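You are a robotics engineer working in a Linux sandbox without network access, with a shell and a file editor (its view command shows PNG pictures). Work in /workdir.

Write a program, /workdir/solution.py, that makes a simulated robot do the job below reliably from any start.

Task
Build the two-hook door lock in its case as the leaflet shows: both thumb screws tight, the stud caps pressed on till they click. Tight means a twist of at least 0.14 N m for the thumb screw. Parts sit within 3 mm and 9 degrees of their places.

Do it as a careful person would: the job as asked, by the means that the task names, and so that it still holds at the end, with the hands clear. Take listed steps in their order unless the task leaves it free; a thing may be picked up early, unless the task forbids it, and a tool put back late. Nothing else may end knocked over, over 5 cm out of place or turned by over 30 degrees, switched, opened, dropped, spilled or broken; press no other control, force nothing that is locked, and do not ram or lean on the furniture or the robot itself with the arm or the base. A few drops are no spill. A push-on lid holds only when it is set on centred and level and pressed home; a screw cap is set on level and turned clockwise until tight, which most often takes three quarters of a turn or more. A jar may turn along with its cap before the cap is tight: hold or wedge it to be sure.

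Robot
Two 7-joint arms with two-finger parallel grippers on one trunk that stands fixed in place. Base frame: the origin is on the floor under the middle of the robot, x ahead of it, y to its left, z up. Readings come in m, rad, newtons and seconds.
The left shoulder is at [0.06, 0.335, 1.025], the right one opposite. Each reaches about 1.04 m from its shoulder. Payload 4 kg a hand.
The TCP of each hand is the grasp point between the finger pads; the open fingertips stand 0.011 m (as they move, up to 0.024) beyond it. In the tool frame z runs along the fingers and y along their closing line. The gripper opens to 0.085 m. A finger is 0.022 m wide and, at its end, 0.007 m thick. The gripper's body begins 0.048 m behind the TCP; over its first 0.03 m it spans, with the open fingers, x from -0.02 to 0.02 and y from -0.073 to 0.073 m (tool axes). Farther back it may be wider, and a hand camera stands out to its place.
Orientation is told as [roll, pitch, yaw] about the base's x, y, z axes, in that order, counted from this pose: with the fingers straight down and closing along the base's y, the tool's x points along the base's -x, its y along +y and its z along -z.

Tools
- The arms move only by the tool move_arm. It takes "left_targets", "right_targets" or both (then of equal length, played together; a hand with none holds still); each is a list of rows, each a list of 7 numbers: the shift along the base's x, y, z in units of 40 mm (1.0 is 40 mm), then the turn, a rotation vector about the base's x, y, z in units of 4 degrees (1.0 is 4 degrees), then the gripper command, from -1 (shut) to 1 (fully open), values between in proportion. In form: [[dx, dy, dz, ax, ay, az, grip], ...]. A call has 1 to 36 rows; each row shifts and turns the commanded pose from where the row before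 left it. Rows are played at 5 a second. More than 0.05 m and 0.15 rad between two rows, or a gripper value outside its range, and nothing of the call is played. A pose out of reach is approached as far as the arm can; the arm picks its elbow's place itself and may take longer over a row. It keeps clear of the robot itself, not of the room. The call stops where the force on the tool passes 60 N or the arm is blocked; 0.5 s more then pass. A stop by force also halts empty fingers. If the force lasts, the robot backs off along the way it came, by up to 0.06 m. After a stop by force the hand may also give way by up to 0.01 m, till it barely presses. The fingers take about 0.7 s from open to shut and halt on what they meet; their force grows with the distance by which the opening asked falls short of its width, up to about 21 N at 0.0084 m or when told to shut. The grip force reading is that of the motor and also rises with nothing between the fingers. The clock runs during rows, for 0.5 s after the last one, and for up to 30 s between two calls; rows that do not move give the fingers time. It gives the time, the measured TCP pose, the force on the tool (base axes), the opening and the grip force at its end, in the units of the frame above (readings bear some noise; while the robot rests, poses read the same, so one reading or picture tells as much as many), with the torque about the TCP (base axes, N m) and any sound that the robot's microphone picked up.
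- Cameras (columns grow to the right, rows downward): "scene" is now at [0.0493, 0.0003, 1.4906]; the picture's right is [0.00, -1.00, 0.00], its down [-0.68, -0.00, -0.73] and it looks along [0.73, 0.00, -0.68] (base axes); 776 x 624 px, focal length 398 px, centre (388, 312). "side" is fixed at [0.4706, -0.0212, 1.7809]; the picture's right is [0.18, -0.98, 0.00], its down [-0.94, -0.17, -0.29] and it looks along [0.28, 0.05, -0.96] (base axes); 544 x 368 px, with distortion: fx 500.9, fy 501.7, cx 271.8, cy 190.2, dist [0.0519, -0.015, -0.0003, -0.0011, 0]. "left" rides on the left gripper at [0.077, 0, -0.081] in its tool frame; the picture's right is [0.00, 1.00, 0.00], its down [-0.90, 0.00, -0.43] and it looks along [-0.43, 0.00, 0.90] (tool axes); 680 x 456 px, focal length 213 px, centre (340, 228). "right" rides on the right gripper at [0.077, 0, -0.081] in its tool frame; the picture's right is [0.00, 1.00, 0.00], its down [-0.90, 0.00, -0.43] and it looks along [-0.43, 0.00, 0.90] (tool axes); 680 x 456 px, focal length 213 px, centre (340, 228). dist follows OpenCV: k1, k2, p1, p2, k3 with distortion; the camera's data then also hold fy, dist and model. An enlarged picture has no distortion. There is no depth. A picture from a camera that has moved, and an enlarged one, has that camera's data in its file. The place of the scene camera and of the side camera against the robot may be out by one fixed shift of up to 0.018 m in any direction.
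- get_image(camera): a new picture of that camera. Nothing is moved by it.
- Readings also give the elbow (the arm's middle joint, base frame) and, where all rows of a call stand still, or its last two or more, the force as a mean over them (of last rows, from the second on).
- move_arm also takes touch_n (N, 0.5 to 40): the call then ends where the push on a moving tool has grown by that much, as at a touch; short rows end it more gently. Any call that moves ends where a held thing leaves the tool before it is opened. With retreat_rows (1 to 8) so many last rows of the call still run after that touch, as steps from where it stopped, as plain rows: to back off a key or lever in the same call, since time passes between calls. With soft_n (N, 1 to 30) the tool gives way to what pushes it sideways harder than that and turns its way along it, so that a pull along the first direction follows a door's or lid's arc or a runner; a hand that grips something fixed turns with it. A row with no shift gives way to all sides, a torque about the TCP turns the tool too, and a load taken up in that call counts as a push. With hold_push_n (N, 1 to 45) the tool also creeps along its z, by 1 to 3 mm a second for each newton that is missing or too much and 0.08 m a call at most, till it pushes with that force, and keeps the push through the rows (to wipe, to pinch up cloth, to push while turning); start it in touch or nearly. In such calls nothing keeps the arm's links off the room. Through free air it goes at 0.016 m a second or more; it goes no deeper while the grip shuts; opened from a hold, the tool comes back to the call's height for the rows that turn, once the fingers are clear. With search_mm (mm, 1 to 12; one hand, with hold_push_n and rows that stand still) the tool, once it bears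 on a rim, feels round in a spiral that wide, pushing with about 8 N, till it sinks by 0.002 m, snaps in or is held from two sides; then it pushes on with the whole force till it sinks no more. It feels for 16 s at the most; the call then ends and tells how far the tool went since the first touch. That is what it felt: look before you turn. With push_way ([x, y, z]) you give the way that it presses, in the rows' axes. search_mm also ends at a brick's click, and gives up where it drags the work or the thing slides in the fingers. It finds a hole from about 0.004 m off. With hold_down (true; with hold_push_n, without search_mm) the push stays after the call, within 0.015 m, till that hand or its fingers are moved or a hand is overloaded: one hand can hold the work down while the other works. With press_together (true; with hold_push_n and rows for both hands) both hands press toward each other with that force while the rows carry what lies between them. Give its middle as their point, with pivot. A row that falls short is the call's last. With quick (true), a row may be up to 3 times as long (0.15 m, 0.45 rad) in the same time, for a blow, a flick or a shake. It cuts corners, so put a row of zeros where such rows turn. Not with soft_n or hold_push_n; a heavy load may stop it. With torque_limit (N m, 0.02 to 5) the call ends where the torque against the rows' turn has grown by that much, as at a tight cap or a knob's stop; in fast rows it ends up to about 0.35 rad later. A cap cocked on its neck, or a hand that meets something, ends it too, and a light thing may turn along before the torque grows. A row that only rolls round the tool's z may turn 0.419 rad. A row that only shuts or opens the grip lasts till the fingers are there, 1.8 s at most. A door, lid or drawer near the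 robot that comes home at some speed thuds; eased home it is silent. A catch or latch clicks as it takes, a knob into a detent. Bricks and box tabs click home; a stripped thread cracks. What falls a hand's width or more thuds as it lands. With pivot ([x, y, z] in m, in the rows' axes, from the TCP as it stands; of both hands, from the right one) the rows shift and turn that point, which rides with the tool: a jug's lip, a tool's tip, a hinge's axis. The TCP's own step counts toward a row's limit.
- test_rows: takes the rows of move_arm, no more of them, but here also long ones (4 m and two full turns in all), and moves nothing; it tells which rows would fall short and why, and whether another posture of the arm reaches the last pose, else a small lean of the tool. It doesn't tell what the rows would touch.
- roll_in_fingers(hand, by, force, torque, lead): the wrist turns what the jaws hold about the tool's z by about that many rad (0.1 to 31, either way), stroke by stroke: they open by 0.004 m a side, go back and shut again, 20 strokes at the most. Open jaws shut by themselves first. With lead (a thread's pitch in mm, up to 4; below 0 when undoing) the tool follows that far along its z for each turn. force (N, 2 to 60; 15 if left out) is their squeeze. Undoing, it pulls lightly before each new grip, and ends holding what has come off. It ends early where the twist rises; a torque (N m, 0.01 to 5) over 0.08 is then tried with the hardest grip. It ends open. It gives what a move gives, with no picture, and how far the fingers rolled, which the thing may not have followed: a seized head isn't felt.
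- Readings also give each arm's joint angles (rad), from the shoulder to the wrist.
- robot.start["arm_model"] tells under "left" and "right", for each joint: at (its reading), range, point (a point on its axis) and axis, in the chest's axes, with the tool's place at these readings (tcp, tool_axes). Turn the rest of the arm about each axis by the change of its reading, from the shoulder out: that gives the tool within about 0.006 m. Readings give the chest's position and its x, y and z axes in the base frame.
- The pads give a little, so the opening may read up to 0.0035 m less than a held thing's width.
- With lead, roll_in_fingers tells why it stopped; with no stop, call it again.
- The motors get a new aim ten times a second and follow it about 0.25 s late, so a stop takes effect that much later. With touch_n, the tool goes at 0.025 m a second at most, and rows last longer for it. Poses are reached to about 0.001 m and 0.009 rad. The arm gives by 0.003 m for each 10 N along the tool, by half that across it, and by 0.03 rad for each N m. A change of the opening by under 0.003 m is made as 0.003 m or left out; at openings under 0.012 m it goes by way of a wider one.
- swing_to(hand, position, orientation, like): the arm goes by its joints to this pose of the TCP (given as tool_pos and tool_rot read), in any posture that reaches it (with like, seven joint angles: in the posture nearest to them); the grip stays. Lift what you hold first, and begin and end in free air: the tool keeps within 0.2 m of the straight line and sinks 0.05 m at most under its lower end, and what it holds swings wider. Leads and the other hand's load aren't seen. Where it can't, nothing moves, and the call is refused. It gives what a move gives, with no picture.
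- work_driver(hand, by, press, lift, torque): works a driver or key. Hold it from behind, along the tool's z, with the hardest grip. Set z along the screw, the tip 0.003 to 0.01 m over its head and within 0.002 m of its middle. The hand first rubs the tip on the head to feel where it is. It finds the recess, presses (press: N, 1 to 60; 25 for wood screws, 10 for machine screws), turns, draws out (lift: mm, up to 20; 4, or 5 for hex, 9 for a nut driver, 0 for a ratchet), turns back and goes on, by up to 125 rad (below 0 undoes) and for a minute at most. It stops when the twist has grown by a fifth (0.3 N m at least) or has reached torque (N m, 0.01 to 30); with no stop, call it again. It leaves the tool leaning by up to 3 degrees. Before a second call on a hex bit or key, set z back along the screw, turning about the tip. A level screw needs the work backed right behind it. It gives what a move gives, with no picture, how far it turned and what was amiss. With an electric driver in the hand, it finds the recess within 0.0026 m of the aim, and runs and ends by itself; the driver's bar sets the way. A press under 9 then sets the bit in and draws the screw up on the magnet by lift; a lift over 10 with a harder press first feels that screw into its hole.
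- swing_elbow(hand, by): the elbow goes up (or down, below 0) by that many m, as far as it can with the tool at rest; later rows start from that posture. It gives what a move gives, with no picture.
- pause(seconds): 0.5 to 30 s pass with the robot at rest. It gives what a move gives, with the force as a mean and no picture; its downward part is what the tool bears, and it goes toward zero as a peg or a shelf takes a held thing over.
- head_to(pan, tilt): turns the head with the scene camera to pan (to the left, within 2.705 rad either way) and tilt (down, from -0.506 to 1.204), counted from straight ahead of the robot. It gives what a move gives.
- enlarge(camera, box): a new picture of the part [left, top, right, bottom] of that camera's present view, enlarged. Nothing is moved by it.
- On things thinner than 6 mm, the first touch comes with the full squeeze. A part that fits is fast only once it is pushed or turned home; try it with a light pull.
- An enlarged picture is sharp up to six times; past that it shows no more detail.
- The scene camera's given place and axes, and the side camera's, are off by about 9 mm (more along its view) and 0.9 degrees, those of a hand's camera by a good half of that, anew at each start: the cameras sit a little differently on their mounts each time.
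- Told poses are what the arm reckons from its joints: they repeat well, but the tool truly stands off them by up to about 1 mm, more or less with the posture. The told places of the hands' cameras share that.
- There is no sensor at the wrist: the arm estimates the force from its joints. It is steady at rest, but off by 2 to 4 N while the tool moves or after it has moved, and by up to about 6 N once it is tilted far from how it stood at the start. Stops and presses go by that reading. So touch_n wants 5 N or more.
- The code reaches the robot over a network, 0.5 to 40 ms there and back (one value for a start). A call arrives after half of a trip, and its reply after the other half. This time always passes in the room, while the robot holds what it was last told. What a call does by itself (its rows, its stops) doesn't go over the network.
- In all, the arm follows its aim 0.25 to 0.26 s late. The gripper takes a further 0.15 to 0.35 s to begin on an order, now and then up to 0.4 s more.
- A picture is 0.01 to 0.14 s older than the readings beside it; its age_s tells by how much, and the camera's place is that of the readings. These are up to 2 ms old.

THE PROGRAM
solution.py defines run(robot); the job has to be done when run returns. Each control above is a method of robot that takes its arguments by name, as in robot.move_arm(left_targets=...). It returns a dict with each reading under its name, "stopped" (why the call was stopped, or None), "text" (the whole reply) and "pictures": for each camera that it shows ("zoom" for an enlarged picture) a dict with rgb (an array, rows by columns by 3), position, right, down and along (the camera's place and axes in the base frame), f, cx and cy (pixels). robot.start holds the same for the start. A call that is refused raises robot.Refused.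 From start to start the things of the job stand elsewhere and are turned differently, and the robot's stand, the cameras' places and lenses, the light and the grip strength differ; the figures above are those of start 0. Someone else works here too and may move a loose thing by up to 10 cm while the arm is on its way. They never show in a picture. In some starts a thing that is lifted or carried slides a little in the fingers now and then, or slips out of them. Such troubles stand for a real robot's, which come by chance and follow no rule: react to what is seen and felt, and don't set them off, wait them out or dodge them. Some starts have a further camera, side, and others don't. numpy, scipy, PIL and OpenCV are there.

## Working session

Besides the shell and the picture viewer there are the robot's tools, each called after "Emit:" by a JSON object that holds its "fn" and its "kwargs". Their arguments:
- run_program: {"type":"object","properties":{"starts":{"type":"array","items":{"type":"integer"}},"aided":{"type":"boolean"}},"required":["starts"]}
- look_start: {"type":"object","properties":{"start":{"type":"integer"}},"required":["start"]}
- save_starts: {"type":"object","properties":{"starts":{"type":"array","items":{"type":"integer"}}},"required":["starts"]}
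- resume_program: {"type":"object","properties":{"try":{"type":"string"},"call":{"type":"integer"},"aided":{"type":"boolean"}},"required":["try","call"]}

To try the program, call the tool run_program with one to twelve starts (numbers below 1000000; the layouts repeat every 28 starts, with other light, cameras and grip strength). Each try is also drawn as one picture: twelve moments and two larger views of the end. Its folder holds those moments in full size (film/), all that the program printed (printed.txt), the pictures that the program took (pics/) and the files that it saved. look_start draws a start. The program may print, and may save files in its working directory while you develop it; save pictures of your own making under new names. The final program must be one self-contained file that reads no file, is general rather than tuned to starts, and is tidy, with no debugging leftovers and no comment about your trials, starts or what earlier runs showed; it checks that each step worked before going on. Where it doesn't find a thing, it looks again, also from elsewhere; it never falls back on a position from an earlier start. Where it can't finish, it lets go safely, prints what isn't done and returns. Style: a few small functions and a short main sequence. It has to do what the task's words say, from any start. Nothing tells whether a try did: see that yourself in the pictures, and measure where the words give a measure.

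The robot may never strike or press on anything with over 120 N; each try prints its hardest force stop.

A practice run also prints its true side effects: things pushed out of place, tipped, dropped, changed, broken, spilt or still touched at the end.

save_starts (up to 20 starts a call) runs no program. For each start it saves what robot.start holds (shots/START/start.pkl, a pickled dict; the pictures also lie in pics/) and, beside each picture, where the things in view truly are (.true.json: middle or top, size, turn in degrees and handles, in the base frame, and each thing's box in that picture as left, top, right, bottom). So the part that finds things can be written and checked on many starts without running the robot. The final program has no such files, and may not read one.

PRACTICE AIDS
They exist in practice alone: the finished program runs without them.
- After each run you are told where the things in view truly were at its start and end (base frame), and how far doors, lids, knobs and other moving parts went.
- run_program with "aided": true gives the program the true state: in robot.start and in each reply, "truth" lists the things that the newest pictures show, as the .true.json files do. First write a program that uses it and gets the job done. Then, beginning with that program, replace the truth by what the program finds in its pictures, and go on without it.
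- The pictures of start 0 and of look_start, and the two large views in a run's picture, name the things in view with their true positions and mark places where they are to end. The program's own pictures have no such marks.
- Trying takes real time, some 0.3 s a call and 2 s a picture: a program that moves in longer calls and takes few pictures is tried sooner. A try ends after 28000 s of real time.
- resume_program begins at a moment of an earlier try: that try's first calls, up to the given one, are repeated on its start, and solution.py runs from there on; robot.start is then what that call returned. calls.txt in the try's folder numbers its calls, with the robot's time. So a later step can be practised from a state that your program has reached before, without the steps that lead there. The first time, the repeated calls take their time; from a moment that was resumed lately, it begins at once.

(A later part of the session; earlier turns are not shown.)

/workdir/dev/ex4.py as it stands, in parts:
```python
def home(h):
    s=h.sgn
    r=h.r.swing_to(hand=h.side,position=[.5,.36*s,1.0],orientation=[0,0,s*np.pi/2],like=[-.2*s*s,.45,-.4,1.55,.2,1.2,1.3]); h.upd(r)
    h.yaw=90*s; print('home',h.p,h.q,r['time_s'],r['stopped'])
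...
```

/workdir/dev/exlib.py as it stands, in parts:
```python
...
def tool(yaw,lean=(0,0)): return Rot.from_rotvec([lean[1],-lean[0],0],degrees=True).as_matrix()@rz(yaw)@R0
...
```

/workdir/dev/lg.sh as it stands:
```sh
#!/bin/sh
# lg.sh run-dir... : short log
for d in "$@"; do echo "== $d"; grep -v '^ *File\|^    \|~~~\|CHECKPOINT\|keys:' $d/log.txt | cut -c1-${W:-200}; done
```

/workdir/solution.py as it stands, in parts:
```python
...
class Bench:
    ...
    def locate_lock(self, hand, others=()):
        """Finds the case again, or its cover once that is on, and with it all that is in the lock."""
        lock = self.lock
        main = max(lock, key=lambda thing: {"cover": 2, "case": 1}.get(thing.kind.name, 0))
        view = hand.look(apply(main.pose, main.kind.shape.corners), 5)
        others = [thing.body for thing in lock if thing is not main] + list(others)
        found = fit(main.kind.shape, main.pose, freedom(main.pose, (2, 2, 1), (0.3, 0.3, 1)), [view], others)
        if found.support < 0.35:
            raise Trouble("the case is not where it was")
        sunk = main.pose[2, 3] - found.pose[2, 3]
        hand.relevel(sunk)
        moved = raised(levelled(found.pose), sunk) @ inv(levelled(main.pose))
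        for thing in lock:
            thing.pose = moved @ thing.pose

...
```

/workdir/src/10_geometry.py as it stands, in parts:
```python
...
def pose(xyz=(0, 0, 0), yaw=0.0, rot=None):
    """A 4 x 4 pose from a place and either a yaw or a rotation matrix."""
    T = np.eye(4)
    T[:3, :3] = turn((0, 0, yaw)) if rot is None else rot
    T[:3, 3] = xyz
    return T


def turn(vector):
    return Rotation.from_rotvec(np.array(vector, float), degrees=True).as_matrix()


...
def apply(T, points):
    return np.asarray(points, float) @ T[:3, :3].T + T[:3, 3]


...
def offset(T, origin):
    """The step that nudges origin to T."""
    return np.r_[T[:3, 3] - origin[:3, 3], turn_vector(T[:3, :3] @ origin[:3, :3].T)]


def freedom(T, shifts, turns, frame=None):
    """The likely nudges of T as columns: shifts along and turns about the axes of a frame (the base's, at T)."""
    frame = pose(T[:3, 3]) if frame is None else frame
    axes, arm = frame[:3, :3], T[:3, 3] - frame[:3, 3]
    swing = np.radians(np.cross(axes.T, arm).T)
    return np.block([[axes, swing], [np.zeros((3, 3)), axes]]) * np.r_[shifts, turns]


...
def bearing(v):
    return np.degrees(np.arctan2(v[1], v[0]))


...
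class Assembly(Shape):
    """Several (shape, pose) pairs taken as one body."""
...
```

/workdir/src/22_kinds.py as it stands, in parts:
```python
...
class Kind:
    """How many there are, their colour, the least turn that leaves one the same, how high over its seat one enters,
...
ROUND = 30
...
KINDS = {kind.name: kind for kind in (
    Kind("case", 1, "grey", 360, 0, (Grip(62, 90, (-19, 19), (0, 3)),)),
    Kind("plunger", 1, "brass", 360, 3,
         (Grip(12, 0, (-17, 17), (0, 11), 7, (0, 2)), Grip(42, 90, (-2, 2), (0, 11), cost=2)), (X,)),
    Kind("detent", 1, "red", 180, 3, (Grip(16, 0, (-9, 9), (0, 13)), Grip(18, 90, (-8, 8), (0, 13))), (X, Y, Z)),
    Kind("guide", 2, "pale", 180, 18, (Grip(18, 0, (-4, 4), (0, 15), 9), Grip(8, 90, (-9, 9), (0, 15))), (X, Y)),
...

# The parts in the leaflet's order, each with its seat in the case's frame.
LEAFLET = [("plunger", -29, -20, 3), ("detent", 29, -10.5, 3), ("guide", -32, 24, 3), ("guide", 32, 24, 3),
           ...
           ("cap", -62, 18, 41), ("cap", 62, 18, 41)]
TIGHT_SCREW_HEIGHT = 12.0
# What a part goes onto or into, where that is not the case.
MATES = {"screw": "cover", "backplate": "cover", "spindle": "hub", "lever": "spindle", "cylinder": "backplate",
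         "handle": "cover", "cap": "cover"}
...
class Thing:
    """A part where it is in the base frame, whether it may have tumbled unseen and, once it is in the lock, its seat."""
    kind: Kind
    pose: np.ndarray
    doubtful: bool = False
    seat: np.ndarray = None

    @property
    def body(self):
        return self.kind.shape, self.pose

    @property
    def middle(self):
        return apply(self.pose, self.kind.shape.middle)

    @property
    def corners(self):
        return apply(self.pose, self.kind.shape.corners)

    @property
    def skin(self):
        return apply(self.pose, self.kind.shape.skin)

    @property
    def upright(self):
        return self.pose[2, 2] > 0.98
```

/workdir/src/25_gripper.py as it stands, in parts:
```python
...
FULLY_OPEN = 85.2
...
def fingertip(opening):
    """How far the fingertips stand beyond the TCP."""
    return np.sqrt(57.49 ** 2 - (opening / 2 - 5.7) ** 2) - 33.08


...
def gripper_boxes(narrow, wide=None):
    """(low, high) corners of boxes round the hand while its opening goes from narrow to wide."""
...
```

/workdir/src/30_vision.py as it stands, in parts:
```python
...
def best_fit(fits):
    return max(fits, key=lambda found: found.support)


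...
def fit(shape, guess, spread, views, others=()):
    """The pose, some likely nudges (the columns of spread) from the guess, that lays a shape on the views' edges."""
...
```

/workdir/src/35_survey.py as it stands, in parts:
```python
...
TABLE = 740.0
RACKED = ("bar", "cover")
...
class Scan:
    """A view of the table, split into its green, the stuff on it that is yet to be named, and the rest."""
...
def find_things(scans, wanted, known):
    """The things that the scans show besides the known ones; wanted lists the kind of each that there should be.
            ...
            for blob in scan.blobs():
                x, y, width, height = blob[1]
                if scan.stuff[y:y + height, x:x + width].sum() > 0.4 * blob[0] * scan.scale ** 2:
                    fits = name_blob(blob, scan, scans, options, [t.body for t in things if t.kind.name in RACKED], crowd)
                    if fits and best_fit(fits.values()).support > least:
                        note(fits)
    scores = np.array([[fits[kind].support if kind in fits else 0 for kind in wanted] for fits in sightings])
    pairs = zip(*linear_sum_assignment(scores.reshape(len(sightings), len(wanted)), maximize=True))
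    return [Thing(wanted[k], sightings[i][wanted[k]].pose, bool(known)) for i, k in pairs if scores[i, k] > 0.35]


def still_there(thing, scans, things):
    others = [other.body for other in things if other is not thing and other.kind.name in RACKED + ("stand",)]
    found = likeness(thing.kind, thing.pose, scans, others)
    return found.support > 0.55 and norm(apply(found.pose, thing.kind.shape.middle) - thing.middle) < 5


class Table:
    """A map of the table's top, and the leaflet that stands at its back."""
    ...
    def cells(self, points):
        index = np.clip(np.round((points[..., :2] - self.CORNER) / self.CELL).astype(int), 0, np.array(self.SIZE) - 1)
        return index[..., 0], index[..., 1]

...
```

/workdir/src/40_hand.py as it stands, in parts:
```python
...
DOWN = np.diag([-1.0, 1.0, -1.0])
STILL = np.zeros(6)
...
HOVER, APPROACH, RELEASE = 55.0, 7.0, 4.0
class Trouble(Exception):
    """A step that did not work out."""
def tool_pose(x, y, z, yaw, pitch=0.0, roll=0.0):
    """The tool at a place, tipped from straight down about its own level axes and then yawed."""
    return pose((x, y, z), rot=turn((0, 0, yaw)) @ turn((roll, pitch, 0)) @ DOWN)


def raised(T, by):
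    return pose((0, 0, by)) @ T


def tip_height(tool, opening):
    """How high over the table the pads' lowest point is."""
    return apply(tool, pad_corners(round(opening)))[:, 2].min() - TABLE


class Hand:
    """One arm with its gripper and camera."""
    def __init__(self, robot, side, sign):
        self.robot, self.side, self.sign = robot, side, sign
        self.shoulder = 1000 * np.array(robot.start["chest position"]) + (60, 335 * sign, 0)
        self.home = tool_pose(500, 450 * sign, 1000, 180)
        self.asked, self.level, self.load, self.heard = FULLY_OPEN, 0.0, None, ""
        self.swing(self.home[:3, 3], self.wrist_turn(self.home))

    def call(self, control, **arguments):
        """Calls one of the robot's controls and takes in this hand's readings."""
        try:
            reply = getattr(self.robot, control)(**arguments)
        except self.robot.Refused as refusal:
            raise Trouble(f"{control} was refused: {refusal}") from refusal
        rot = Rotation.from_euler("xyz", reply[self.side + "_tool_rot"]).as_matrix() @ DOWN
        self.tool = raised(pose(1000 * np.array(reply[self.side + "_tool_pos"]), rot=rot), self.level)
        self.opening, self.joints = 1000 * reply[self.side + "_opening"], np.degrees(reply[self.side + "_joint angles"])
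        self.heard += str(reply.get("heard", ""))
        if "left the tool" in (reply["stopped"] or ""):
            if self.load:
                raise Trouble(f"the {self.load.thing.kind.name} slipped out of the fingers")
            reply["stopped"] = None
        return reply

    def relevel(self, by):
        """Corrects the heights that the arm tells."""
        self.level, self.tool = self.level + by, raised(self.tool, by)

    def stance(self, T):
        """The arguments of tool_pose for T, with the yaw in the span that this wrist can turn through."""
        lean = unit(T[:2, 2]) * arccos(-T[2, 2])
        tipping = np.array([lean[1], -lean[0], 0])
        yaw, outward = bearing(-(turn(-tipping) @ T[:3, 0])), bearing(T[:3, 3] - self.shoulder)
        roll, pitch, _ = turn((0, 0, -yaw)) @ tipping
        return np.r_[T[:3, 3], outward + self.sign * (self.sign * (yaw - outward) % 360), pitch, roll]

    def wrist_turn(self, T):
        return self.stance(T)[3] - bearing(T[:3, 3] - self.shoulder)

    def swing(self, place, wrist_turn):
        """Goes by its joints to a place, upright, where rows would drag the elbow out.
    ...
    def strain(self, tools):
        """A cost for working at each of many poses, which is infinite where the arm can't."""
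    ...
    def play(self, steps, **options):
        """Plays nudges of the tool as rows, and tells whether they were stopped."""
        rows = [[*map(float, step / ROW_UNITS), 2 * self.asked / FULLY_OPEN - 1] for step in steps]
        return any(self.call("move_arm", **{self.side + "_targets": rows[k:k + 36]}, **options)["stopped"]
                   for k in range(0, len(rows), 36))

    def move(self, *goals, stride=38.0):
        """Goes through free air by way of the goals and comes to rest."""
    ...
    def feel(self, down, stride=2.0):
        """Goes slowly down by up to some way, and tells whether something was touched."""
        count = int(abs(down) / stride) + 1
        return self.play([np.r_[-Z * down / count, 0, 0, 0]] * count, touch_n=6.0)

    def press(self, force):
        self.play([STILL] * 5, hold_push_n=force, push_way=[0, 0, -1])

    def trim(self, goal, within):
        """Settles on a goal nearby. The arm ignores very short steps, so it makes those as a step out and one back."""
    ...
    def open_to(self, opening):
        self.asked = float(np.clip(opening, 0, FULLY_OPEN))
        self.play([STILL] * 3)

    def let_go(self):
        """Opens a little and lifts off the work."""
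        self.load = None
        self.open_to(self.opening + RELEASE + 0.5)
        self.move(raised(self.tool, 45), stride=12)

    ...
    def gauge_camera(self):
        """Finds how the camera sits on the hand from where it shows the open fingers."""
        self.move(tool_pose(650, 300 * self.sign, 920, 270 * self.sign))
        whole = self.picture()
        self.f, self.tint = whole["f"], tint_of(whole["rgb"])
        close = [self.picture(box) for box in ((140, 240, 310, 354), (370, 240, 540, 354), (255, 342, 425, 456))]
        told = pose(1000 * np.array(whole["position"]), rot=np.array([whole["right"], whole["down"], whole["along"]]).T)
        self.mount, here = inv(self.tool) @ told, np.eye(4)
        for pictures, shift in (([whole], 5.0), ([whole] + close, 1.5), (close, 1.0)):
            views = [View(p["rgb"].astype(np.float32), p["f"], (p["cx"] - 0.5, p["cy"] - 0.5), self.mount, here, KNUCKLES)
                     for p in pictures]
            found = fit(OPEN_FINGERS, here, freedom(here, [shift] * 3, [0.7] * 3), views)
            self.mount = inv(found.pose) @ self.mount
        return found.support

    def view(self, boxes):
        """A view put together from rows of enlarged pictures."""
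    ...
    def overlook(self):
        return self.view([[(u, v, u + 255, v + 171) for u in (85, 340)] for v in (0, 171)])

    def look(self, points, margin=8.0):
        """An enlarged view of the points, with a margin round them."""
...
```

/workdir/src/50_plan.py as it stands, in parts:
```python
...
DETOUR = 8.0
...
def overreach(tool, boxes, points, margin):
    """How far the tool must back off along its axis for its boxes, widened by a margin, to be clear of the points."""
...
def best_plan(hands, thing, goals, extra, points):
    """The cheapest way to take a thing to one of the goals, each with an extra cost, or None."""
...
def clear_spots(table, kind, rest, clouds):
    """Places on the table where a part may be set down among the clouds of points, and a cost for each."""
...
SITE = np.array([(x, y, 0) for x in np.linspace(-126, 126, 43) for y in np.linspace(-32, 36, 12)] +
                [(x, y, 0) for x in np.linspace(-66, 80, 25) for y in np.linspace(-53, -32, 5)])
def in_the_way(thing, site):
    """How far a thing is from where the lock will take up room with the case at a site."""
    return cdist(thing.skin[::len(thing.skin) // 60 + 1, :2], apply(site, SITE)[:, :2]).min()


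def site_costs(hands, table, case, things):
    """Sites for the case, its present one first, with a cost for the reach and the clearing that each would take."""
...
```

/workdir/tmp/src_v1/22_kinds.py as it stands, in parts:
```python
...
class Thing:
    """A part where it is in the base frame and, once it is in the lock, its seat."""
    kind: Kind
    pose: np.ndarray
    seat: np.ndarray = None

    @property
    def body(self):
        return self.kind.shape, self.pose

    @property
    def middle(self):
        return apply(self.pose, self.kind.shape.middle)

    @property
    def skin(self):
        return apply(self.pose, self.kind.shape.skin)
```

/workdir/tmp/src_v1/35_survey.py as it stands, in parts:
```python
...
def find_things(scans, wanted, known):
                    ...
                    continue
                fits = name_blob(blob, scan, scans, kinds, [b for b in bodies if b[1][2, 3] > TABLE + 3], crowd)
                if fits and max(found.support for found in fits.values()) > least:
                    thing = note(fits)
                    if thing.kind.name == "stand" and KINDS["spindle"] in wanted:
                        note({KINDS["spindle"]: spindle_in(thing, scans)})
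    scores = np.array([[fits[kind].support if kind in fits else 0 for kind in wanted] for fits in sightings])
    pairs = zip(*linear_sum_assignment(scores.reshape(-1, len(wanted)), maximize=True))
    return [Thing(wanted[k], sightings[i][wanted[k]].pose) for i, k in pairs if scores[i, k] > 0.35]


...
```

View /workdir/start0/pics/000_scene.png

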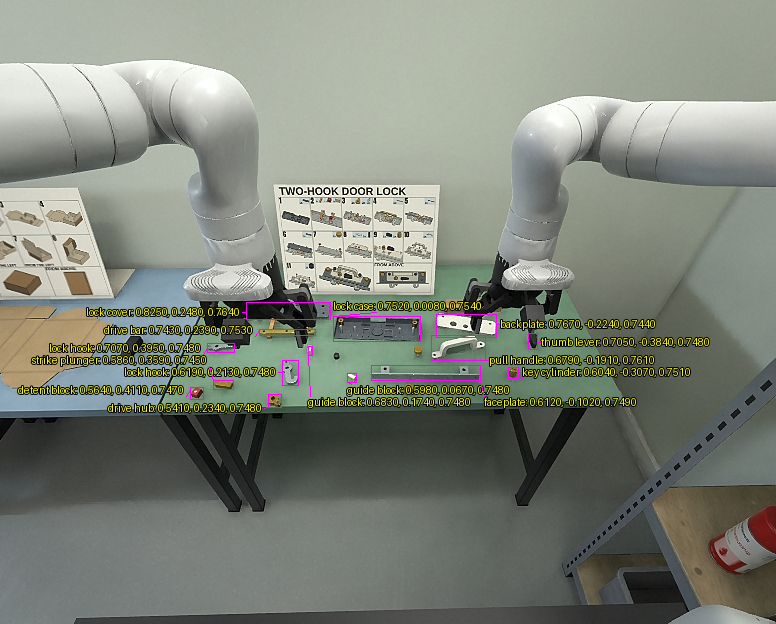

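```bash
cd /workdir; W=170 dev/lg.sh runs/012_start3 | sed -n '221,330p' | grep -v ' and \| seat '; W=190 dev/lg.sh runs/012_start4 | grep -i 'cap\|TROUBLE\|heard' | grep -v ' and '| tail -50; cat runs/012_start3/printed.txt | tail -5
```

```text
1147s c462 o74    trimmed backplate [ 0.16  0.02 29.03  0.13  0.22 -0.05] [ 0.6  1.8 -3.9]
1151s c463 o74    touch backplate [-0.1  -0.56  0.03  0.02 -0.12  0.01] [0.6 0.8 0. ]
1154s c466 o75    fit locate_lock cover 0.82 [ 0.4 -0.1 -0.5  0.  -0.  -0.1]
1154s c467 o76    fit fit_part backplate 0.87 [0.3 0.2 0.5 0.3 0.1 0.1]
1154s c467 o76 verify backplate [ 0.1  -0.89  0.48  0.02 -0.3   0.17] 0.87
1155s c468 o76 PICK spindle [ 785.9 -253.5  744. ] [ 0.   0.  90.3]
1165s c472 o77    fit locate spindle 0.78 [-1.2 -1.   0.   0.   0.  -0.7]
1172s c477 o77   picked right 8 open 8.0 cost 2.6 stance [ 780. -254.  838. -180.   10.   -0.] goal [605.1   0.7 743. ] [  -0.    -0.  -169.3]
1182s c481 o78    fit locate_in_hand spindle 0.55 [-0.  -0.1 -0.  -0.1  0.5 -0.1]
1182s c482 o79    fit locate_lock cover 0.88 [-0.   0.5  0.3  0.   0.   0.3]
1186s c485 o79    trimmed spindle [-0.16  0.38 33.5   0.4   0.06  0.15] [-0.5  0.6 -0.9]
1190s c486 o79    touch spindle [ 0.06 -0.07 -0.1   0.4   0.06  0.15] [-0.9  1.3  0.4]
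1194s c489 o80    fit locate_lock cover 0.90 [-0.3 -0.1  0.2  0.  -0.  -0. ]
1194s c490 o81    fit fit_part spindle 0.73 [-0.2  0.2  0.2 -0.3  0.5 -0.4]
1194s c490 o81 verify spindle [0.18 0.06 0.21 0.58 0.25 0.07] 0.73
1195s c491 o81 PICK lever [ 605.8 -308.1  740. ] [ 0.   0.  78.7]
1198s c493 o82    fit locate lever 0.66 [ 0.5 -0.2  0.1  0.   0.  -0.6]
1215s c499 o82   picked right 19 open 18.8 cost 1.4 stance [ 606. -308.  803. -282.    0.   -0.] goal [605.    1.5 773. ] [  0.    0.  101.3]
1218s c501 o83    fit locate_in_hand lever 0.77 [ 0.1 -0.4  0.1  0.2  0.1  0.4]
1218s c502 o84    fit locate_lock cover 0.93 [-0.2 -0.3  0.1 -0.  -0.  -0.1]
1224s c507 o84    trimmed lever [ 0.22  0.13 17.05 -0.04 -0.2  -0.04] [ 1.8 -0.8 -1.4]
1228s c508 o84    touch lever [ 0.26 -0.19  0.05 -0.04 -0.2  -0.04] [-0.3  0.8  1.4]
1231s c511 o85    fit locate_lock cover 0.92 [ 0.2 -0.1  0.   0.  -0.  -0.1]
1231s c512 o86    fit fit_part lever 0.84 [-0.1  0.5  0.3  0.6 -0.   0. ]
1231s c512 o86 verify lever [ 0.73 -0.34  0.26 -0.12 -0.58  0.75] 0.84
1232s c513 o86 PICK cylinder [ 578.2 -240.5  740. ] [ 0.   0.  47.5]
1242s c517 o87    fit locate cylinder 0.64 [-0.2 -0.8 -0.2  0.   0.  -1.2]
1242s c517 o87    fit locate cylinder 0.65 [-0.2 -0.8 -0.2  0.   0.   3.2]
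1249s c521 o87   picked right 17 open 16.8 cost 1.4 stance [ 578. -241.  810. -129.   -0.    0.] goal [609.4 -30.7 764. ] [  0.    0.  100.5]
1260s c525 o88    fit locate_in_hand cylinder 0.62 [ 0.4 -0.2 -0.1 -0.1 -0.2  0.5]
1260s c526 o89    fit locate_lock cover 0.89 [ 0.2  0.   0.2 -0.  -0.  -0. ]
1264s c529 o89    trimmed cylinder [-0.24  0.01 12.93 -0.13  0.13 -0.05] [-1.9  0.3 -1.7]
1266s c530 o89    touch cylinder [-0.15 -0.79 -0.48 -0.06  0.23 -0.05] [-0.7  0.8 -0.2]
1270s c533 o90    fit locate_lock cover 0.89 [-0.1  0.1  0.   0.   0.   0. ]
1270s c534 o91    fit fit_part cylinder 0.72 [ 0.5  0.  -0.6 -0.5 -0.5  1.1]
1270s c534 o91 verify cylinder [ 0.11 -1.46 -0.61 -0.35  0.62  1.27] 0.72
1271s c535 o91 PICK handle [ 763.3 -372.2  740. ] [ 0.   0.  88.9]
1274s c537 o92    fit locate handle 0.80 [ 0.6 -0.8 -0.   0.   0.   0. ]
1280s c541 o92   picked right 14 open 14.0 cost 2.4 stance [ 764. -372.  828. -271.    0.   -0.] goal [582.7  -3.2 773. ] [  0.    0.  100.4]
1284s c543 o93    fit locate_in_hand handle 0.69 [-0.   0.  -0.1 -0.1  0.2 -0.1]
1284s c544 o94    fit locate_lock cover 0.93 [-0.2  0.1 -0.2 -0.  -0.  -0. ]
1288s c547 o94    trimmed handle [ 0.18  0.26 20.17  0.13 -0.21  0.09] [-0.4 -0.1 -2.9]
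1291s c548 o94    touch handle [-0.26 -0.5   0.07  0.07  0.25 -0.03] [-0.8 -0.2  2.8]
1295s c551 o95    fit locate_lock cover 0.76 [ 0.1 -0.3 -0.3 -0.1 -0.  -0.1]
1295s c552 o96    fit fit_part handle 0.54 [-0.6  0.5 -0.   0.1  0.8  0.9]
1295s c552 o96 verify handle [ 0.52 -0.02 -0.05  0.75 -0.25  0.93] 0.54
1296s c553 o96 PICK cap [ 549.9 -147.3  740. ] [ 0.  0. -0.]
1306s c557 o97    fit locate cap 0.91 [ 0.7 -0.6  0.   0.   0.   0.1]
1312s c561 o97   picked right 14 open 14.0 cost 1.4 stance [ 550. -148.  802. -150.    0.   -0.] goal [593.7 -64.4 781. ] [ 0.   0.  70.4]
1318s c565 o98    fit locate_in_hand cap 0.70 [ 0.  -0.5  0.1 -0.  -0.   0.1]
1318s c566 o99    fit locate_lock cover 0.82 [-0.1  0.4  0.2  0.  -0.   0.1]
1321s c568 o99    trimmed cap [-0.21  0.   12.04 -0.15 -0.09  0.01] [ 0.6  1.6 -0.2]
1323s c569 o99    touch cap [-0.46 -0.26  0.94 -0.15 -0.09  0.01] [0.9 1.2 0.1]
1325s c570 o99   text: move_arm heard: snap
1325s c570 o99    press cap [-0.48 -0.14 -1.96 -0.33  0.03  0.01] [-8.8 -6.6 29.2]
1330s c574 o100    fit locate_lock cover 0.84 [-0.1  0.2  0.1  0.  -0.  -0. ]
1330s c575 o101    fit fit_part cap 0.88 [ 0.2 -0.2  0.4 -0.   0.  -0.1]
1330s c575 o101 verify cap [-0.33 -0.74  0.44  0.04  0.04  0.01] 0.88
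1331s c576 o101 PICK cap [ 854.2 -184.6  740. ] [0.  0.  0.1]
1340s c580 o102    fit locate cap 0.86 [-0.3 -0.4 -0.   0.   0.   0.1]
1346s c584 o102   picked right 14 open 14.0 cost 7.1 stance [ 841. -185.  804. -180.   30.   -0.] goal [571.1  58.2 781. ] [  0.    0.  -49.5]
1356s c588 o103    fit locate_in_hand cap 0.71 [ 0.2 -0.2  0.2  0.  -0.1 -0.2]
1356s c589 o104    fit locate_lock cover 0.88 [ 0.  -0.4 -0.7  0.   0.   0.1]
1358s c590 o104    trimmed cap [-0.28  0.02 12.06 -0.07  0.26 -0.07] [ 4.6  0.2 -1.9]
1360s c591 o104    touch cap [-0.09 -0.01  1.36 -0.07  0.26 -0.07] [ 2.4 -1.1  0.5]
1362s c592 o104   text: move_arm heard: snap
1362s c592 o104    press cap [-0.32 -0.35 -0.55 -0.73  0.8  -0.53] [-6.5 -6.8 28.6]
1367s c596 o105    fit locate_lock cover 0.83 [ 0.2 -0.1 -0.2  0.1  0.   0. ]
1367s c597 o106    fit fit_part cap 0.96 [-0.1 -0.   0.4  0.2  0.2  0. ]
1367s c597 o106 verify cap [-0.07 -0.38  0.37  0.13 -0.2   0.1 ] 0.96
1380s c601 o106 END real 2188 cpu 47
1268s c514 o92    fit locate_in_hand cap 0.70 [-0.   0.2  0.2  0.  -0.  -0. ]
1276s c521 o93    trimmed cap [-0.19  0.08 11.89 -0.19  0.03 -0.19] [-1.   0.  -1.1]
1278s c522 o93    touch cap [ 0.81  0.39  4.09 -0.19  0.03 -0.19] [-0.7 -1.3  0.2]
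1280s c523 o93   text: move_arm heard: snap
1280s c523 o93    press cap [ 0.9   0.98  2.19  0.27 -0.43  0.1 ] [-9.8 -8.6 30.4]
1297s c524 o93    search cap [ 0.66  0.85  2.29  0.21  0.14 -0.3 ] [0.4 0.4 6. ]
1298s c525 o93   text: move_arm heard: pop
1299s c527 o94    fit locate_in_hand cap 0.80 [-0.   0.2  0.1  0.   0.  -0. ]
1306s c533 o95    trimmed cap [-0.21 -0.22 12.18  0.04 -0.11 -0.29] [-1.2 -1.7 -0.7]
1308s c534 o95    touch cap [ 0.89  0.58  3.98  0.04 -0.11 -0.29] [ 0.  -2.4 -0.9]
1310s c535 o95   text: move_arm heard: snap
1310s c535 o95    press cap [ 1.43  0.88  2.68  0.27 -0.22 -0.4 ] [-9.5 -9.6 30.4]
1326s c536 o95    search cap [ 1.19  0.83  2.68  0.15  0.12 -0.17] [-0.3  2.3  5.9]
1326s c536 o95 TROUBLE the cap does not go in
1336s c539 o95   text: swing_to heard: pop
1338s c541 o96    fit locate_in_hand cap 0.31 [ 1.2  1.1 -0.2 -0.1  0.  -0. ]
1361s c567 o96 PICK cap [650.8 -57.9 740. ] [0. 0. 0.]
1366s c569 o97    fit locate cap 0.57 [-1.2 -2.   0.3  0.   0.   0.8]
1381s c577 o98    fit locate_in_hand cap 0.54 [ 0.   0.6  0.  -0.1  0.  -0. ]
1391s c585 o99    trimmed cap [ 2.98  0.07 12.72  0.17 -0.13 -0.2 ] [-0.2  7.3  0.6]
1392s c586 o99    touch cap [ 2.49 -0.42 10.72  0.17 -0.41 -0.2 ] [-0.9  0.1 -0.3]
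1393s c587 o99    press cap [ 1.99  2.75  3.52  0.8  -0.07 -0.19] [-3.7 -2.3 20.8]
1410s c588 o99    search cap [2.25 3.21 3.32 0.22 0.05 1.18] [-2.3  2.8  6.8]
1412s c591 o100    fit locate_in_hand cap 0.44 [-0.4  1.2  0.   0.  -0.  -0. ]
1414s c593 o101    trimmed cap [-0.06 -0.15 12.57  0.06  0.35  0.24] [-0.4 -0.3  0. ]
1416s c594 o101    touch cap [-1.14  0.87  3.37  0.06  0.35  0.24] [-1.   1.1 -0.1]
1418s c595 o101    press cap [-1.23  1.06  3.08  0.29  0.58  0.24] [-9.7 -3.3 30.6]
1434s c596 o101    search cap [-1.14  0.93  3.28  0.46  0.58  0.01] [0.4 0.9 5.3]
1434s c596 o101 TROUBLE the cap does not go in
1445s c601 o102    fit locate_in_hand cap 0.38 [-0.1 -0.  -0.   0.   0.  -0. ]
1469s c627 o102 PICK cap [631.2 -59.  740. ] [0. 0. 0.]
1482s c632 o103    fit locate cap 0.71 [-0.1 -0.8  0.   0.   0.  -0.1]
1510s c643 o104    fit locate_in_hand cap 0.62 [0.1 0.2 0.1 0.  0.  0.1]
1518s c650 o105    trimmed cap [ 0.45  0.3  11.66  0.27  0.01  0.25] [-0.1 -0.6 -1.4]
1520s c651 o105    touch cap [-1.1   0.9   2.36  0.27  0.13  0.25] [-0.3  1.6  0.1]
1522s c652 o105   text: move_arm heard: snap
1522s c652 o105    press cap [-0.87  1.21 -0.34  0.5  -0.16  0.25] [-8.4  8.7 27.9]
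1527s c657 o107    fit fit_part cap 0.75 [ 0.9  0.8  1.4 -0.   0.1 -0.1]
1527s c657 o107 verify cap [-1.73  0.44  1.44 -0.1  -0.02 -0.2 ] 0.75
1527s c657 o107 seat cap [-2.58  0.44  0.03 -0.   -0.   -0.11] 0.58
1528s c658 o107 PICK cap [ 805.9 -200.8  740. ] [ 0.  0. -0.]
1544s c663 o108    fit locate cap 0.42 [-0.2 -0.2  0.4  0.   0.   0.4]
1570s c673 o109    fit locate_in_hand cap 0.52 [-0.2  0.5  0.1 -0.  -0.  -0. ]
1572s c676 o110    trimmed cap [ 0.01  0.01 12.31 -0.11  0.22 -0.25] [-1.3  1.  -1.2]
1575s c677 o110    touch cap [-0.66 -0.28  2.6  -0.11 -0.06 -0.25] [-1.7  1.2  0.2]
1576s c678 o110   text: move_arm heard: snap
1576s c678 o110    press cap [-1.04  0.21  0.1   0.12  0.11 -0.18] [-10.6  -0.3  29. ]
1582s c683 o112    fit fit_part cap 0.93 [0.5 0.4 1.1 0.  0.1 0.1]
1582s c683 o112 verify cap [-1.32 -0.07  1.12 -0.05  0.01  0.04] 0.93
1582s c683 o112 seat cap [-2.08 -0.07  0.03  0.   -0.    0.22] 0.76
the left arm was stopped
the guide does not go in
```

```bash
cd /workdir; cat > src/60_bench.py <<'EOF'
# ---------------------------------------------------------------- looking at things and moving them

OUTLOOKS = ((660, 110, 370), (620, 40, 300), (690, 190, 440))
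TURNING_LANE = (580.0, 660.0)
# The likely shifts and turns of a held part in the tool's axes: gripped firmly, after a slide, after a long one.
SLIDES = (((0.7, 0.3, 0.2), (0.3, 0.3, 1)), ((3, 0.3, 3), (0.5, 6, 2)), ((6, 0.3, 6), (0.5, 15, 4)))


@dataclass
class Load:
    """A held thing, its pose in the tool's frame, and the width at which it is gripped."""
    thing: Thing
    held: np.ndarray
    width: float


def missing(things):
    return [kind for kind in KINDS.values() for _ in range(kind.count - sum(thing.kind is kind for thing in things))]


def other_rests(thing):
    """All the ways in which a thing might lie on the table where it is."""
    kind, middle = thing.kind, thing.middle
    return [pose((*middle[:2], TABLE), yaw) @ pose(apply(rest, kind.shape.middle) * (-1, -1, 0)) @ rest
            for rest in kind.rests for yaw in kind.yaws(rest, 20)]


def locate_in_hand(hand, doubt=0.08):
    """Finds how a held thing sits in the fingers; a slide is believed where it suits the picture better by doubt."""
    load = hand.load
    if abs(hand.opening - load.width) > 3:
        hand.load = None
        raise Trouble(f"the {load.thing.kind.name} slipped out of the fingers")
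    shape, guess = load.thing.kind.shape, hand.tool @ load.held
    view, pinch = hand.look(apply(guess, shape.corners)), hand.tool @ pose((0, 0, fingertip(load.width) - 5))
    fits = [fit(shape, guess, freedom(guess, shifts, turns, pinch), [view]) for shifts, turns in SLIDES]
    load.held = inv(hand.tool) @ fits[np.argmax([found.support - k * doubt for k, found in enumerate(fits)])].pose


class Bench:
    """The two hands, the table, the things on it that are known, and the site of the lock."""

    def __init__(self, robot):
        self.hands = [Hand(robot, "left", 1), Hand(robot, "right", -1)]
        self.things, self.table, self.site, self.surveys = [], None, None, 0

    @property
    def lock(self):
        return [thing for thing in self.things if thing.seat is not None]

    @property
    def loose(self):
        return [thing for thing in self.things if thing.seat is None]

    def whole_lock(self):
        """The lock as far as it is built, as one thing."""
        kind = Kind("lock", 1, "grey", 360)
        kind.shape = Assembly([(thing.kind.shape, inv(self.site) @ thing.pose) for thing in self.lock])
        return Thing(kind, self.site)

    def note_lock_at(self, place, yaw):
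        site = pose((*place[:2], TABLE), yaw)
        for thing in self.lock:
            thing.pose = site @ inv(self.site) @ thing.pose
        self.site = site

    def obstacles(self, but=None):
        return np.concatenate([thing.skin for thing in self.things if thing is not but] + [self.table.leaflet])

    def neighbours(self, thing):
        return [other.body for other in self.things if other is not thing and
                norm(other.middle - thing.middle) < other.kind.shape.radius + thing.kind.shape.radius + 20]

    def taken(self, but=None):
        """Clouds of points on the other things and on the lock's site."""
        site = [] if self.site is None else [apply(self.site, SITE)]
        return [thing.skin for thing in self.things if thing is not but] + site

    def use(self, hand):
        """Gets the other hand out of the way."""
        for other in self.hands:
            if other is not hand and norm(offset(other.tool, other.home)[:3]) > 20:
                self.travel(other, other.home)
        return hand

    def travel(self, hand, goal):
        """Takes a hand and its load over everything to a goal, turning well off the leaflet."""
        change = hand.stance(goal) - hand.stance(hand.tool)
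        if norm(change[:2]) < 8 and norm(change[3:]) < 5:
            return hand.move(raised(goal, max(0, -change[2])), goal)
        load = [apply(hand.load.held, hand.load.thing.kind.shape.corners)] if hand.load else []
        corners = np.concatenate([*load, *(list(itertools.product(*box.T)) for box in gripper_boxes(hand.opening))])
        ceiling = 12 + max([TABLE + 45] + [thing.corners[:, 2].max() for thing in self.things])

        def over(T, near=0.0, far=np.inf, spare=0.0):
            lift = max(0, ceiling + spare - apply(T, corners)[:, 2].min())
            return pose((np.clip(T[0, 3], near, far) - T[0, 3], 0, lift)) @ T

        near, far = TURNING_LANE
        if abs(hand.wrist_turn(goal) - hand.wrist_turn(hand.tool)) > 40:
            upright = over(tool_pose(*hand.stance(hand.tool)[:4]), near, far, 0 if hand.load else 40)
            hand.move(over(hand.tool), over(hand.tool, far=far), upright)
            hand.swing(hand.tool[:3, 3], hand.wrist_turn(goal))
        hand.move(over(hand.tool), over(hand.tool, far=far), over(goal, far=far), over(goal), goal)

    def scan_table(self):
        """Views of the whole table, from other places each time."""
        x, *sides = OUTLOOKS[self.surveys % len(OUTLOOKS)]
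        self.surveys, scans, tool = self.surveys + 1, [], tool_pose(0, 0, 0, 180, 15)
        for hand in self.hands:
            self.use(hand).asked = FULLY_OPEN
            for y in sides:
                self.travel(hand, pose((x, y * hand.sign, TABLE + 360) - apply(tool, hand.mount[:3, 3])) @ tool)
                scans.append(Scan(hand.overlook()))
        return scans

    def survey(self):
        """Looks over the table till every thing is found, and takes a close look at those that have moved."""
        for _ in OUTLOOKS:
            scans, lock = self.scan_table(), self.lock
            whole = [self.whole_lock()] if lock else []
            known = [thing for thing in whole + self.loose if still_there(thing, scans, self.things)]
            wanted = [thing.kind for thing in whole if thing not in known] + missing(lock + known)
            found = find_things(scans, wanted, known) if wanted else []
            self.things = lock + [thing for thing in known + found if thing.kind.name in KINDS]
            for thing in found:
                if thing.kind.name == "lock":
                    self.note_lock_at(thing.pose[:, 3], bearing(thing.pose[:, 0]))
            self.table = Table(scans, self.things)
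            for thing in found:
                if known and thing.kind.grips:
                    self.locate(self.approach(thing, [thing.pose], [0], self.hands, 45).hand, thing, other_rests(thing))
            if len(found) == len(wanted):
                return

    def locate(self, hand, thing, rivals=()):
        """Finds a thing again from close by, near its pose or one of the rival poses. If it is not there it is forgotten."""
        shape, racked, others = thing.kind.shape, thing.kind.name in RACKED, self.neighbours(thing)
        view = hand.look(thing.corners, 20 if rivals else 12)

        def near(guess):
            turns = (2 * racked, 2 * racked, 1.5 if shape.radius > 60 and not rivals else 5)
            spread = freedom(guess, (2.5, 2.5, 3 if racked else 0.3), turns, pose(apply(guess, shape.middle)))
            return fit(shape, guess, spread, [view], others)

        yaws = range(0, 180, 15) if thing.kind.name == "cylinder" else (0,)
        found = best_fit(near(thing.pose @ pose(yaw=yaw)) for yaw in yaws)
        rival = max(map(near, rivals), key=lambda found: found.evidence, default=found)
        found = rival if rival.evidence > 1.1 * max(found.evidence, 0) else found
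        if found.support < 0.4:
            self.things.remove(thing)
            raise Trouble(f"the {thing.kind.name} is not where it was")
        thing.pose = found.pose

    def locate_lock(self, hand, seat, others=()):
        """Finds the lock again, and the hand's height over it, as they are at a seat."""
        lock, focus = self.whole_lock(), seat[:3, 3]
        view = hand.look(lock.corners, 5)
        for wide in (1, 3):
            found = fit(*lock.body, freedom(lock.pose, (2 * wide, 2 * wide, 1), (0.3, 0.3, wide)), [view], others)
            if found.support > 0.4:
                there, yaw = apply(found.pose, focus), bearing(found.pose[:, 0])
                hand.relevel(TABLE + focus[2] - there[2])
                return self.note_lock_at(there - turn((0, 0, yaw)) @ focus, yaw)
        raise Trouble("the lock is not where it was")

    def approach(self, thing, goals, extra, hands, height):
        """Plans how to take a thing to one of the goals, and brings the open fingers to a height over their grasp."""
        plan = best_plan(hands, thing, goals, extra, self.obstacles(thing))
        if plan is None:
            raise Trouble(f"no hand can take the {thing.kind.name} there")
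        self.use(plan.hand).asked = min(FULLY_OPEN, plan.hold.grip.width + APPROACH)
        self.travel(plan.hand, raised(thing.pose @ plan.tool, height))
        return plan

    def reach_down(self, hand, grasp):
        """Lowers the open fingers to a grasp, and tells whether they got there.

        Where the table is near and within their reach they touch it first, which gives the true height."""
        hand.trim(raised(grasp, 10), (0.6, 0.6, 2, 0.6, 0.6, 0.8))
        gap = tip_height(grasp, hand.opening)
        if gap > 14 or overreach(raised(grasp, -gap), gripper_boxes(hand.opening), self.obstacles(), 0.5) > -2:
            return not hand.feel(hand.tool[2, 3] - grasp[2, 3], stride=3) or hand.tool[2, 3] < grasp[2, 3] + 1.5
        touched = hand.feel(tip_height(hand.tool, hand.opening) + 4)
        error = tip_height(hand.tool, hand.opening)
        if not touched or abs(error) > 2.5:
            return False
        hand.relevel(-error)
        return not hand.play([np.r_[Z * max(gap, 1), 0, 0, 0], STILL])

    def grip(self, thing, plan):
        """Grips a thing from just over it and lifts it. A hold that fails is liked less from then on."""
        hand, grasp, width = plan.hand, thing.pose @ plan.tool, plan.hold.grip.width
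        reached = self.reach_down(hand, grasp)
        self.things.remove(thing)
        if reached:
            hand.open_to(0)
        if abs(hand.opening - width) > 2.5:
            plan.hold.cost += 3
            raise Trouble(f"the fingers did not close on the {thing.kind.name}")
        hand.load = Load(thing, pose((inv(hand.tool) @ grasp)[:3, 3] * (1, 0, 1)) @ inv(plan.tool), width)
        hand.move(raised(hand.tool, 36), stride=12)

    def pick(self, thing, goals, extra):
        """Looks at a thing from close by and takes it up so that it can go to one of the goals."""
        hand = self.approach(thing, goals, extra, self.hands, 45).hand
        self.locate(hand, thing)
        plan = self.approach(thing, goals, extra, [hand], 10)
        self.grip(thing, plan)
        return plan

    def set_down(self, hand, spot):
        """Sets a held thing down on the table."""
        load = hand.load
        self.travel(hand, raised(spot, 45) @ inv(load.held))
        locate_in_hand(hand)
        goal = spot @ inv(load.held)
        goal = raised(goal, max(0, -tip_height(goal, load.width)))
        hand.move(raised(goal, 12), stride=15)
        hand.feel(17)
        load.thing.pose = pose((*(hand.tool - goal)[:2, 3], 0)) @ spot
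        if hand.tool[2, 3] > goal[2, 3] + 4:
            self.table.top[self.table.cells(load.thing.skin)] = False
            raise Trouble(f"something is in the way of the {load.thing.kind.name}")
        self.things.append(load.thing)
        hand.let_go()

    def shift(self, thing, spots, extra):
        """Takes a thing to one of some spots on the table."""
        plan = self.pick(thing, spots, extra)
        self.set_down(plan.hand, spots[plan.goal])

    def stopovers(self, thing, goal):
        lock = np.concatenate([other.skin for other in self.lock] + [self.table.leaflet])
        return stopovers(self.hands, self.table, thing, self.taken(thing), goal, lock)

    def free_hands(self):
        """Sets down what a hand still holds, and lifts the hands off the work."""
        for hand in self.hands:
            if hand.load:
                kind, grasp = hand.load.thing.kind, inv(hand.load.held)
                groups = [clear_spots(self.table, kind, rest, self.taken()) for rest in kind.rests]
                spots, costs = map(np.concatenate, zip(*groups))
                costs += hand.strain(spots @ grasp) + norm(spots[:, :2, 3] - hand.tool[:2, 3], axis=1) / 100
                if not np.isfinite(costs).any():
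                    raise Trouble(f"there is no room for the {kind.name}")
                self.set_down(hand, spots[costs.argmin()])
            elif hand.tool[2, 3] < TABLE + 100:
                hand.let_go()
EOF
cat > src/70_job.py <<'EOF'
# ---------------------------------------------------------------- the job

TRIES = 6
TIGHT_NM = 0.22
# Where a part is aimed at each try, off its seat along the tool's x and y.
AIMS = ((0, 0, 0), (0, 0, 0), (1, 0, 0), (-1, 0, 0), (0, 1, 0), (0, -1, 0))


def get_ready(bench):
    """Brings the arms into their working posture, gauges their cameras and finds the things."""
    for hand in bench.hands:
        hand.swing(hand.home[:3, 3], hand.wrist_turn(hand.home))
    for hand in bench.hands:
        bench.use(hand).gauge_camera()
    bench.survey()


def named(things, name):
    found = [thing for thing in things if thing.kind.name == name]
    if not found:
        raise Trouble(f"the {name} was not found")
    return found


def set_up_case(bench):
    """Puts the case where both hands reach it well, after clearing that place."""
    case, = named(bench.things, "case")
    sites, costs = site_costs(bench.hands, bench.table, case, bench.things)
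    bench.site = sites[costs.argmin()]
    for thing in bench.loose:
        if thing is not case and thing.kind.grips and in_the_way(thing, bench.site) < 10:
            seat = next(pose(seat) for name, *seat in LEAFLET if name == thing.kind.name)
            bench.shift(thing, *bench.stopovers(thing, bench.site @ seat))
    if not np.allclose(bench.site, case.pose):
        bench.shift(case, [bench.site], [0])
    bench.site, case.seat = case.pose, np.eye(4)


def place_of(bench, kind, seat):
    """Where a seat is now, going by the part that it mates with."""
    mate, = named(bench.lock, MATES.get(kind.name, "case"))
    place = pose(mate.pose[:3, 3], bearing(mate.pose[:, 0])) @ inv(mate.seat) @ seat
    return raised(place, TABLE + seat[2, 3] - place[2, 3])


def fetch(bench, kind, goals):
    """Takes up a part for one of the goals, first standing it up or moving it where that makes for a better way."""
    def direct_cost(thing):
        plan = thing.upright and best_plan(bench.hands, thing, goals, [0] * len(goals), bench.obstacles(thing))
        return plan.cost if plan else np.inf

    thing = min(named(bench.loose, kind.name), key=direct_cost)
    for _ in range(4):
        direct = direct_cost(thing)
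        if direct < 12:
            break
        spots, extra = bench.stopovers(thing, goals[0])
        detour = best_plan(bench.hands, thing, spots, extra, bench.obstacles(thing))
        if detour is None or detour.cost + DETOUR / 2 > direct:
            break
        bench.shift(thing, spots, extra)
    return thing, bench.pick(thing, goals, [0] * len(goals))


def press_home(hand, goal):
    """Presses on a held part that has met something, and tells whether it is in its seat. A cap has to click."""
    if hand.load.thing.kind.name != "cap":
        if hand.tool[2, 3] > goal[2, 3] + 0.7:
            hand.press(12)
        return hand.tool[2, 3] < goal[2, 3] + 1.9
    for force in (32, 42):
        if "snap" not in hand.heard and hand.tool[2, 3] < goal[2, 3] + 6:
            hand.press(force)
    return "snap" in hand.heard


def insert(bench, hand, seat):
    """Lowers a held part into its seat and lets go of it."""
    load, kind = hand.load, hand.load.thing.kind
    for k, aim in enumerate(AIMS):
        bench.travel(hand, raised(place_of(bench, kind, seat), kind.entry + 25) @ inv(load.held))
        locate_in_hand(hand, 0.02 if k == 1 else 0.08)
        bench.locate_lock(hand, seat, [(kind.shape, hand.tool @ load.held)])
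        goal = place_of(bench, kind, seat) @ inv(load.held) @ pose(aim)
        hand.move(raised(goal, kind.entry + 4), stride=12)
        hand.trim(raised(goal, kind.entry + 4), (0.3, 0.3, 2, 0.4, 0.4, 0.2 if kind.shape.radius > 60 else 0.6))
        hand.heard = ""
        hand.feel(kind.entry + 8)
        if press_home(hand, goal):
            return hand.let_go()
        hand.move(raised(hand.tool, kind.entry + 12), stride=12)
    raise Trouble(f"the {kind.name} does not go in")


def inspect(bench, hand, thing, seat, depth=1.0):
    """Looks at a part in the lock, and gives its fit as it is and its pose if it is level and at its seat's height."""
    thing.pose = place_of(bench, thing.kind, seat)
    bench.locate_lock(hand, seat, [thing.body] * (thing.seat is None))
    thing.pose = place_of(bench, thing.kind, seat)
    view, others = hand.look(thing.corners), bench.neighbours(thing)
    free = fit(*thing.body, freedom(thing.pose, (1, 1, depth), (1, 1, 2)), [view], others)
    return free, fit(*thing.body, freedom(thing.pose, (1, 1, 0), (0, 0, 2)), [view], others).pose


def fit_part(bench, name, *seat):
    """Puts a part into its seat and sees that it sits there."""
    kind = KINDS[name]
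    seats = [pose(seat, yaw) for yaw in range(0, 360, kind.period)]
    thing, plan = fetch(bench, kind, [place_of(bench, kind, seat) for seat in seats])
    hand, seat = plan.hand, seats[plan.goal]
    for again in (True, True, False):
        insert(bench, hand, seat)
        bench.things.append(thing)
        found, level = inspect(bench, hand, thing, seat)
        miss = offset(found.pose, thing.pose)
        if found.support > 0.4 and norm(miss[:2]) < 2.5 and abs(miss[2]) < 2.2 and norm(miss[3:]) < 6:
            thing.pose, thing.seat = level, seat
            return
        thing.pose = found.pose
        if again:
            bench.travel(hand, raised(thing.pose @ plan.tool, 10))
            bench.grip(thing, plan)
    raise Trouble(f"the {name} does not sit right")


def turn_till_tight(hand):
    """Rolls a gripped screw in till the twist has twice come up to the torque, the second time at once."""
    stopped = False
    for _ in range(7):
        reply = hand.call("roll_in_fingers", hand=hand.side, by=1.5 if stopped else 31, torque=TIGHT_NM, lead=1.0)
        stopped, before = "torque asked for" in (reply["stopped"] or ""), stopped
        if stopped and before:
            return True
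    return False


def tighten(bench, screw):
    """Grips a screw's head from straight above, turns it tight and sees that it has gone home."""
    head = screw.kind.grips[0]
    grasps = np.array([tool_pose(0, 0, head.heights[0] + 4 + fingertip(head.width), yaw) for yaw in range(0, 360, ROUND)])
    costs = np.array([hand.strain(screw.pose @ grasps) for hand in bench.hands])
    k, g = np.unravel_index(costs.argmin(), costs.shape)
    hand, grasp = bench.use(bench.hands[k]), grasps[g]
    hand.asked = head.width + APPROACH
    bench.travel(hand, raised(screw.pose @ grasp, 45))
    bench.locate_lock(hand, screw.seat)
    goal = pose((0, 0, 0)) @ screw.pose @ grasp
    hand.move(raised(goal, 10), stride=12)
    if not bench.reach_down(hand, goal):
        raise Trouble("the fingers met something over the screw")
    hand.open_to(0)
    hand.press(6)
    tight = turn_till_tight(hand)
    hand.let_go()
    screw.seat = raised(screw.seat, TIGHT_SCREW_HEIGHT - screw.seat[2, 3])
    found, _ = inspect(bench, hand, screw, screw.seat, depth=2.0)
    short = found.pose[2, 3] - screw.pose[2, 3]
    if not tight or short > 2:
        screw.pose = raised(screw.pose, max(0, short))
        raise Trouble("the screw is not tight")


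def tighten_screws(bench):
    for screw in named(bench.lock, "screw")[::-1]:
        tighten(bench, screw)


def withdraw(bench):
    bench.free_hands()
    bench.use(None)


def persist(bench, step, *arguments):
    """Does a step, after a fresh look at the table each time that it fails, and tells whether it got done."""
    for attempt in range(TRIES):
        try:
            if attempt and bench.table:
                bench.free_hands()
                bench.survey()
            step(bench, *arguments)
            return True
        except Trouble as trouble:
            print(f"Trouble: {trouble}.")
    return False


def run(robot):
    bench = Bench(robot)
    steps = [("find the parts", get_ready), ("set the case ready", set_up_case),
             *((f"fit the {part[0]}", fit_part, *part) for part in INSIDE), ("tighten the screws", tighten_screws),
             *((f"fit the {part[0]}", fit_part, *part) for part in OUTSIDE)]
    while steps and persist(bench, *steps[0][1:]):
        steps.pop(0)
    persist(bench, withdraw)
    print("Not done: " + ", ".join(step[0] for step in steps) + "." if steps else "The lock is built.")
EOF
python - <<'EOF'
import re
p='/workdir/src/22_kinds.py'; s=open(p).read()
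a=s.index("# The parts in the leaflet's order"); b=s.index("TIGHT_SCREW_HEIGHT")
s=s[:a]+'''# The parts in the leaflet's order, before and after the screws are tightened, each with its seat in the case's frame.
INSIDE = [("plunger", -29, -20, 3), ("detent", 29, -10.5, 3), ("guide", -32, 24, 3), ("guide", 32, 24, 3),
          ("hub", 0, -5, 3), ("hook", -58, -5, 3), ("hook", 58, -5, 3), ("bar", 0, 12, 12), ("faceplate", 0, -11, 3),
          ("cover", 0, 2, 21), ("screw", -96, 17, 16.2), ("screw", 96, 17, 16.2)]
OUTSIDE = [("backplate", 0, 5, 24), ("spindle", 0, -5, 3), ("lever", 0, -5, 33), ("cylinder", -32, -3, 24),
           ("handle", 0, 18, 33), ("cap", -62, 18, 41), ("cap", 62, 18, 41)]
LEAFLET = INSIDE + OUTSIDE
'''+s[b:]
s=s.replace('''    """A part where it is in the base frame, whether it may have tumbled unseen and, once it is in the lock, its seat."""''','''    """A part where it is in the base frame and, once it is in the lock, its seat."""''').replace("    doubtful: bool = False\n","")
open(p,'w').write(s)
p='/workdir/src/35_survey.py'; s=open(p).read()
s=s.replace("sightings[i][wanted[k]].pose, bool(known))","sightings[i][wanted[k]].pose)")
open(p,'w').write(s)
p='/workdir/src/40_hand.py'; s=open(p).read()
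s=s.replace('''        self.swing(self.home[:3, 3], self.wrist_turn(self.home))

    def call(self, control, **arguments):''','''        self.read(robot.start)

    def read(self, reply):
        rot = Rotation.from_euler("xyz", reply[self.side + "_tool_rot"]).as_matrix() @ DOWN
        self.tool = raised(pose(1000 * np.array(reply[self.side + "_tool_pos"]), rot=rot), self.level)
        self.opening, self.joints = 1000 * reply[self.side + "_opening"], np.degrees(reply[self.side + "_joint angles"])
        self.heard += str(reply.get("heard", ""))

    def call(self, control, **arguments):''')
a=s.index('''        rot = Rotation.from_euler("xyz", reply[self.side + "_tool_rot"])''',s.index("def call")); b=s.index("        return reply\n")
s=s[:a]+'''        self.read(reply)
        if "left the tool" in (reply["stopped"] or ""):
            load, self.load, reply["stopped"] = self.load, None, None
            if load:
                raise Trouble(f"the {load.thing.kind.name} slipped out of the fingers")
'''+s[b:]
s=s.replace('''        return found.support

    def view''','''        if found.support < 0.35:
            raise Trouble(f"the {self.side} camera does not show its fingers")

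    def view''')
open(p,'w').write(s)
EOF
sed -i 's/    goal = pose((0, 0, 0)) @ screw.pose @ grasp/    goal = screw.pose @ grasp/' src/70_job.py
./build.sh && echo ok; sed -n 25,62p src/40_hand.py
```

```text
ok
    """How high over the table the pads' lowest point is."""
    return apply(tool, pad_corners(round(opening)))[:, 2].min() - TABLE


class Hand:
    """One arm with its gripper and camera."""

    def __init__(self, robot, side, sign):
        self.robot, self.side, self.sign = robot, side, sign
        self.shoulder = 1000 * np.array(robot.start["chest position"]) + (60, 335 * sign, 0)
        self.home = tool_pose(500, 450 * sign, 1000, 180)
        self.asked, self.level, self.load, self.heard = FULLY_OPEN, 0.0, None, ""
        self.read(robot.start)

    def read(self, reply):
        rot = Rotation.from_euler("xyz", reply[self.side + "_tool_rot"]).as_matrix() @ DOWN
        self.tool = raised(pose(1000 * np.array(reply[self.side + "_tool_pos"]), rot=rot), self.level)
        self.opening, self.joints = 1000 * reply[self.side + "_opening"], np.degrees(reply[self.side + "_joint angles"])
        self.heard += str(reply.get("heard", ""))

    def call(self, control, **arguments):
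        """Calls one of the robot's controls and takes in this hand's readings."""
        try:
            reply = getattr(self.robot, control)(**arguments)
        except self.robot.Refused as refusal:
            raise Trouble(f"{control} was refused: {refusal}") from refusal
        self.read(reply)
        if "left the tool" in (reply["stopped"] or ""):
            load, self.load, reply["stopped"] = self.load, None, None
            if load:
                raise Trouble(f"the {load.thing.kind.name} slipped out of the fingers")
        return reply

    def relevel(self, by):
        """Corrects the heights that the arm tells."""
        self.level, self.tool = self.level + by, raised(self.tool, by)

    def stance(self, T):
```

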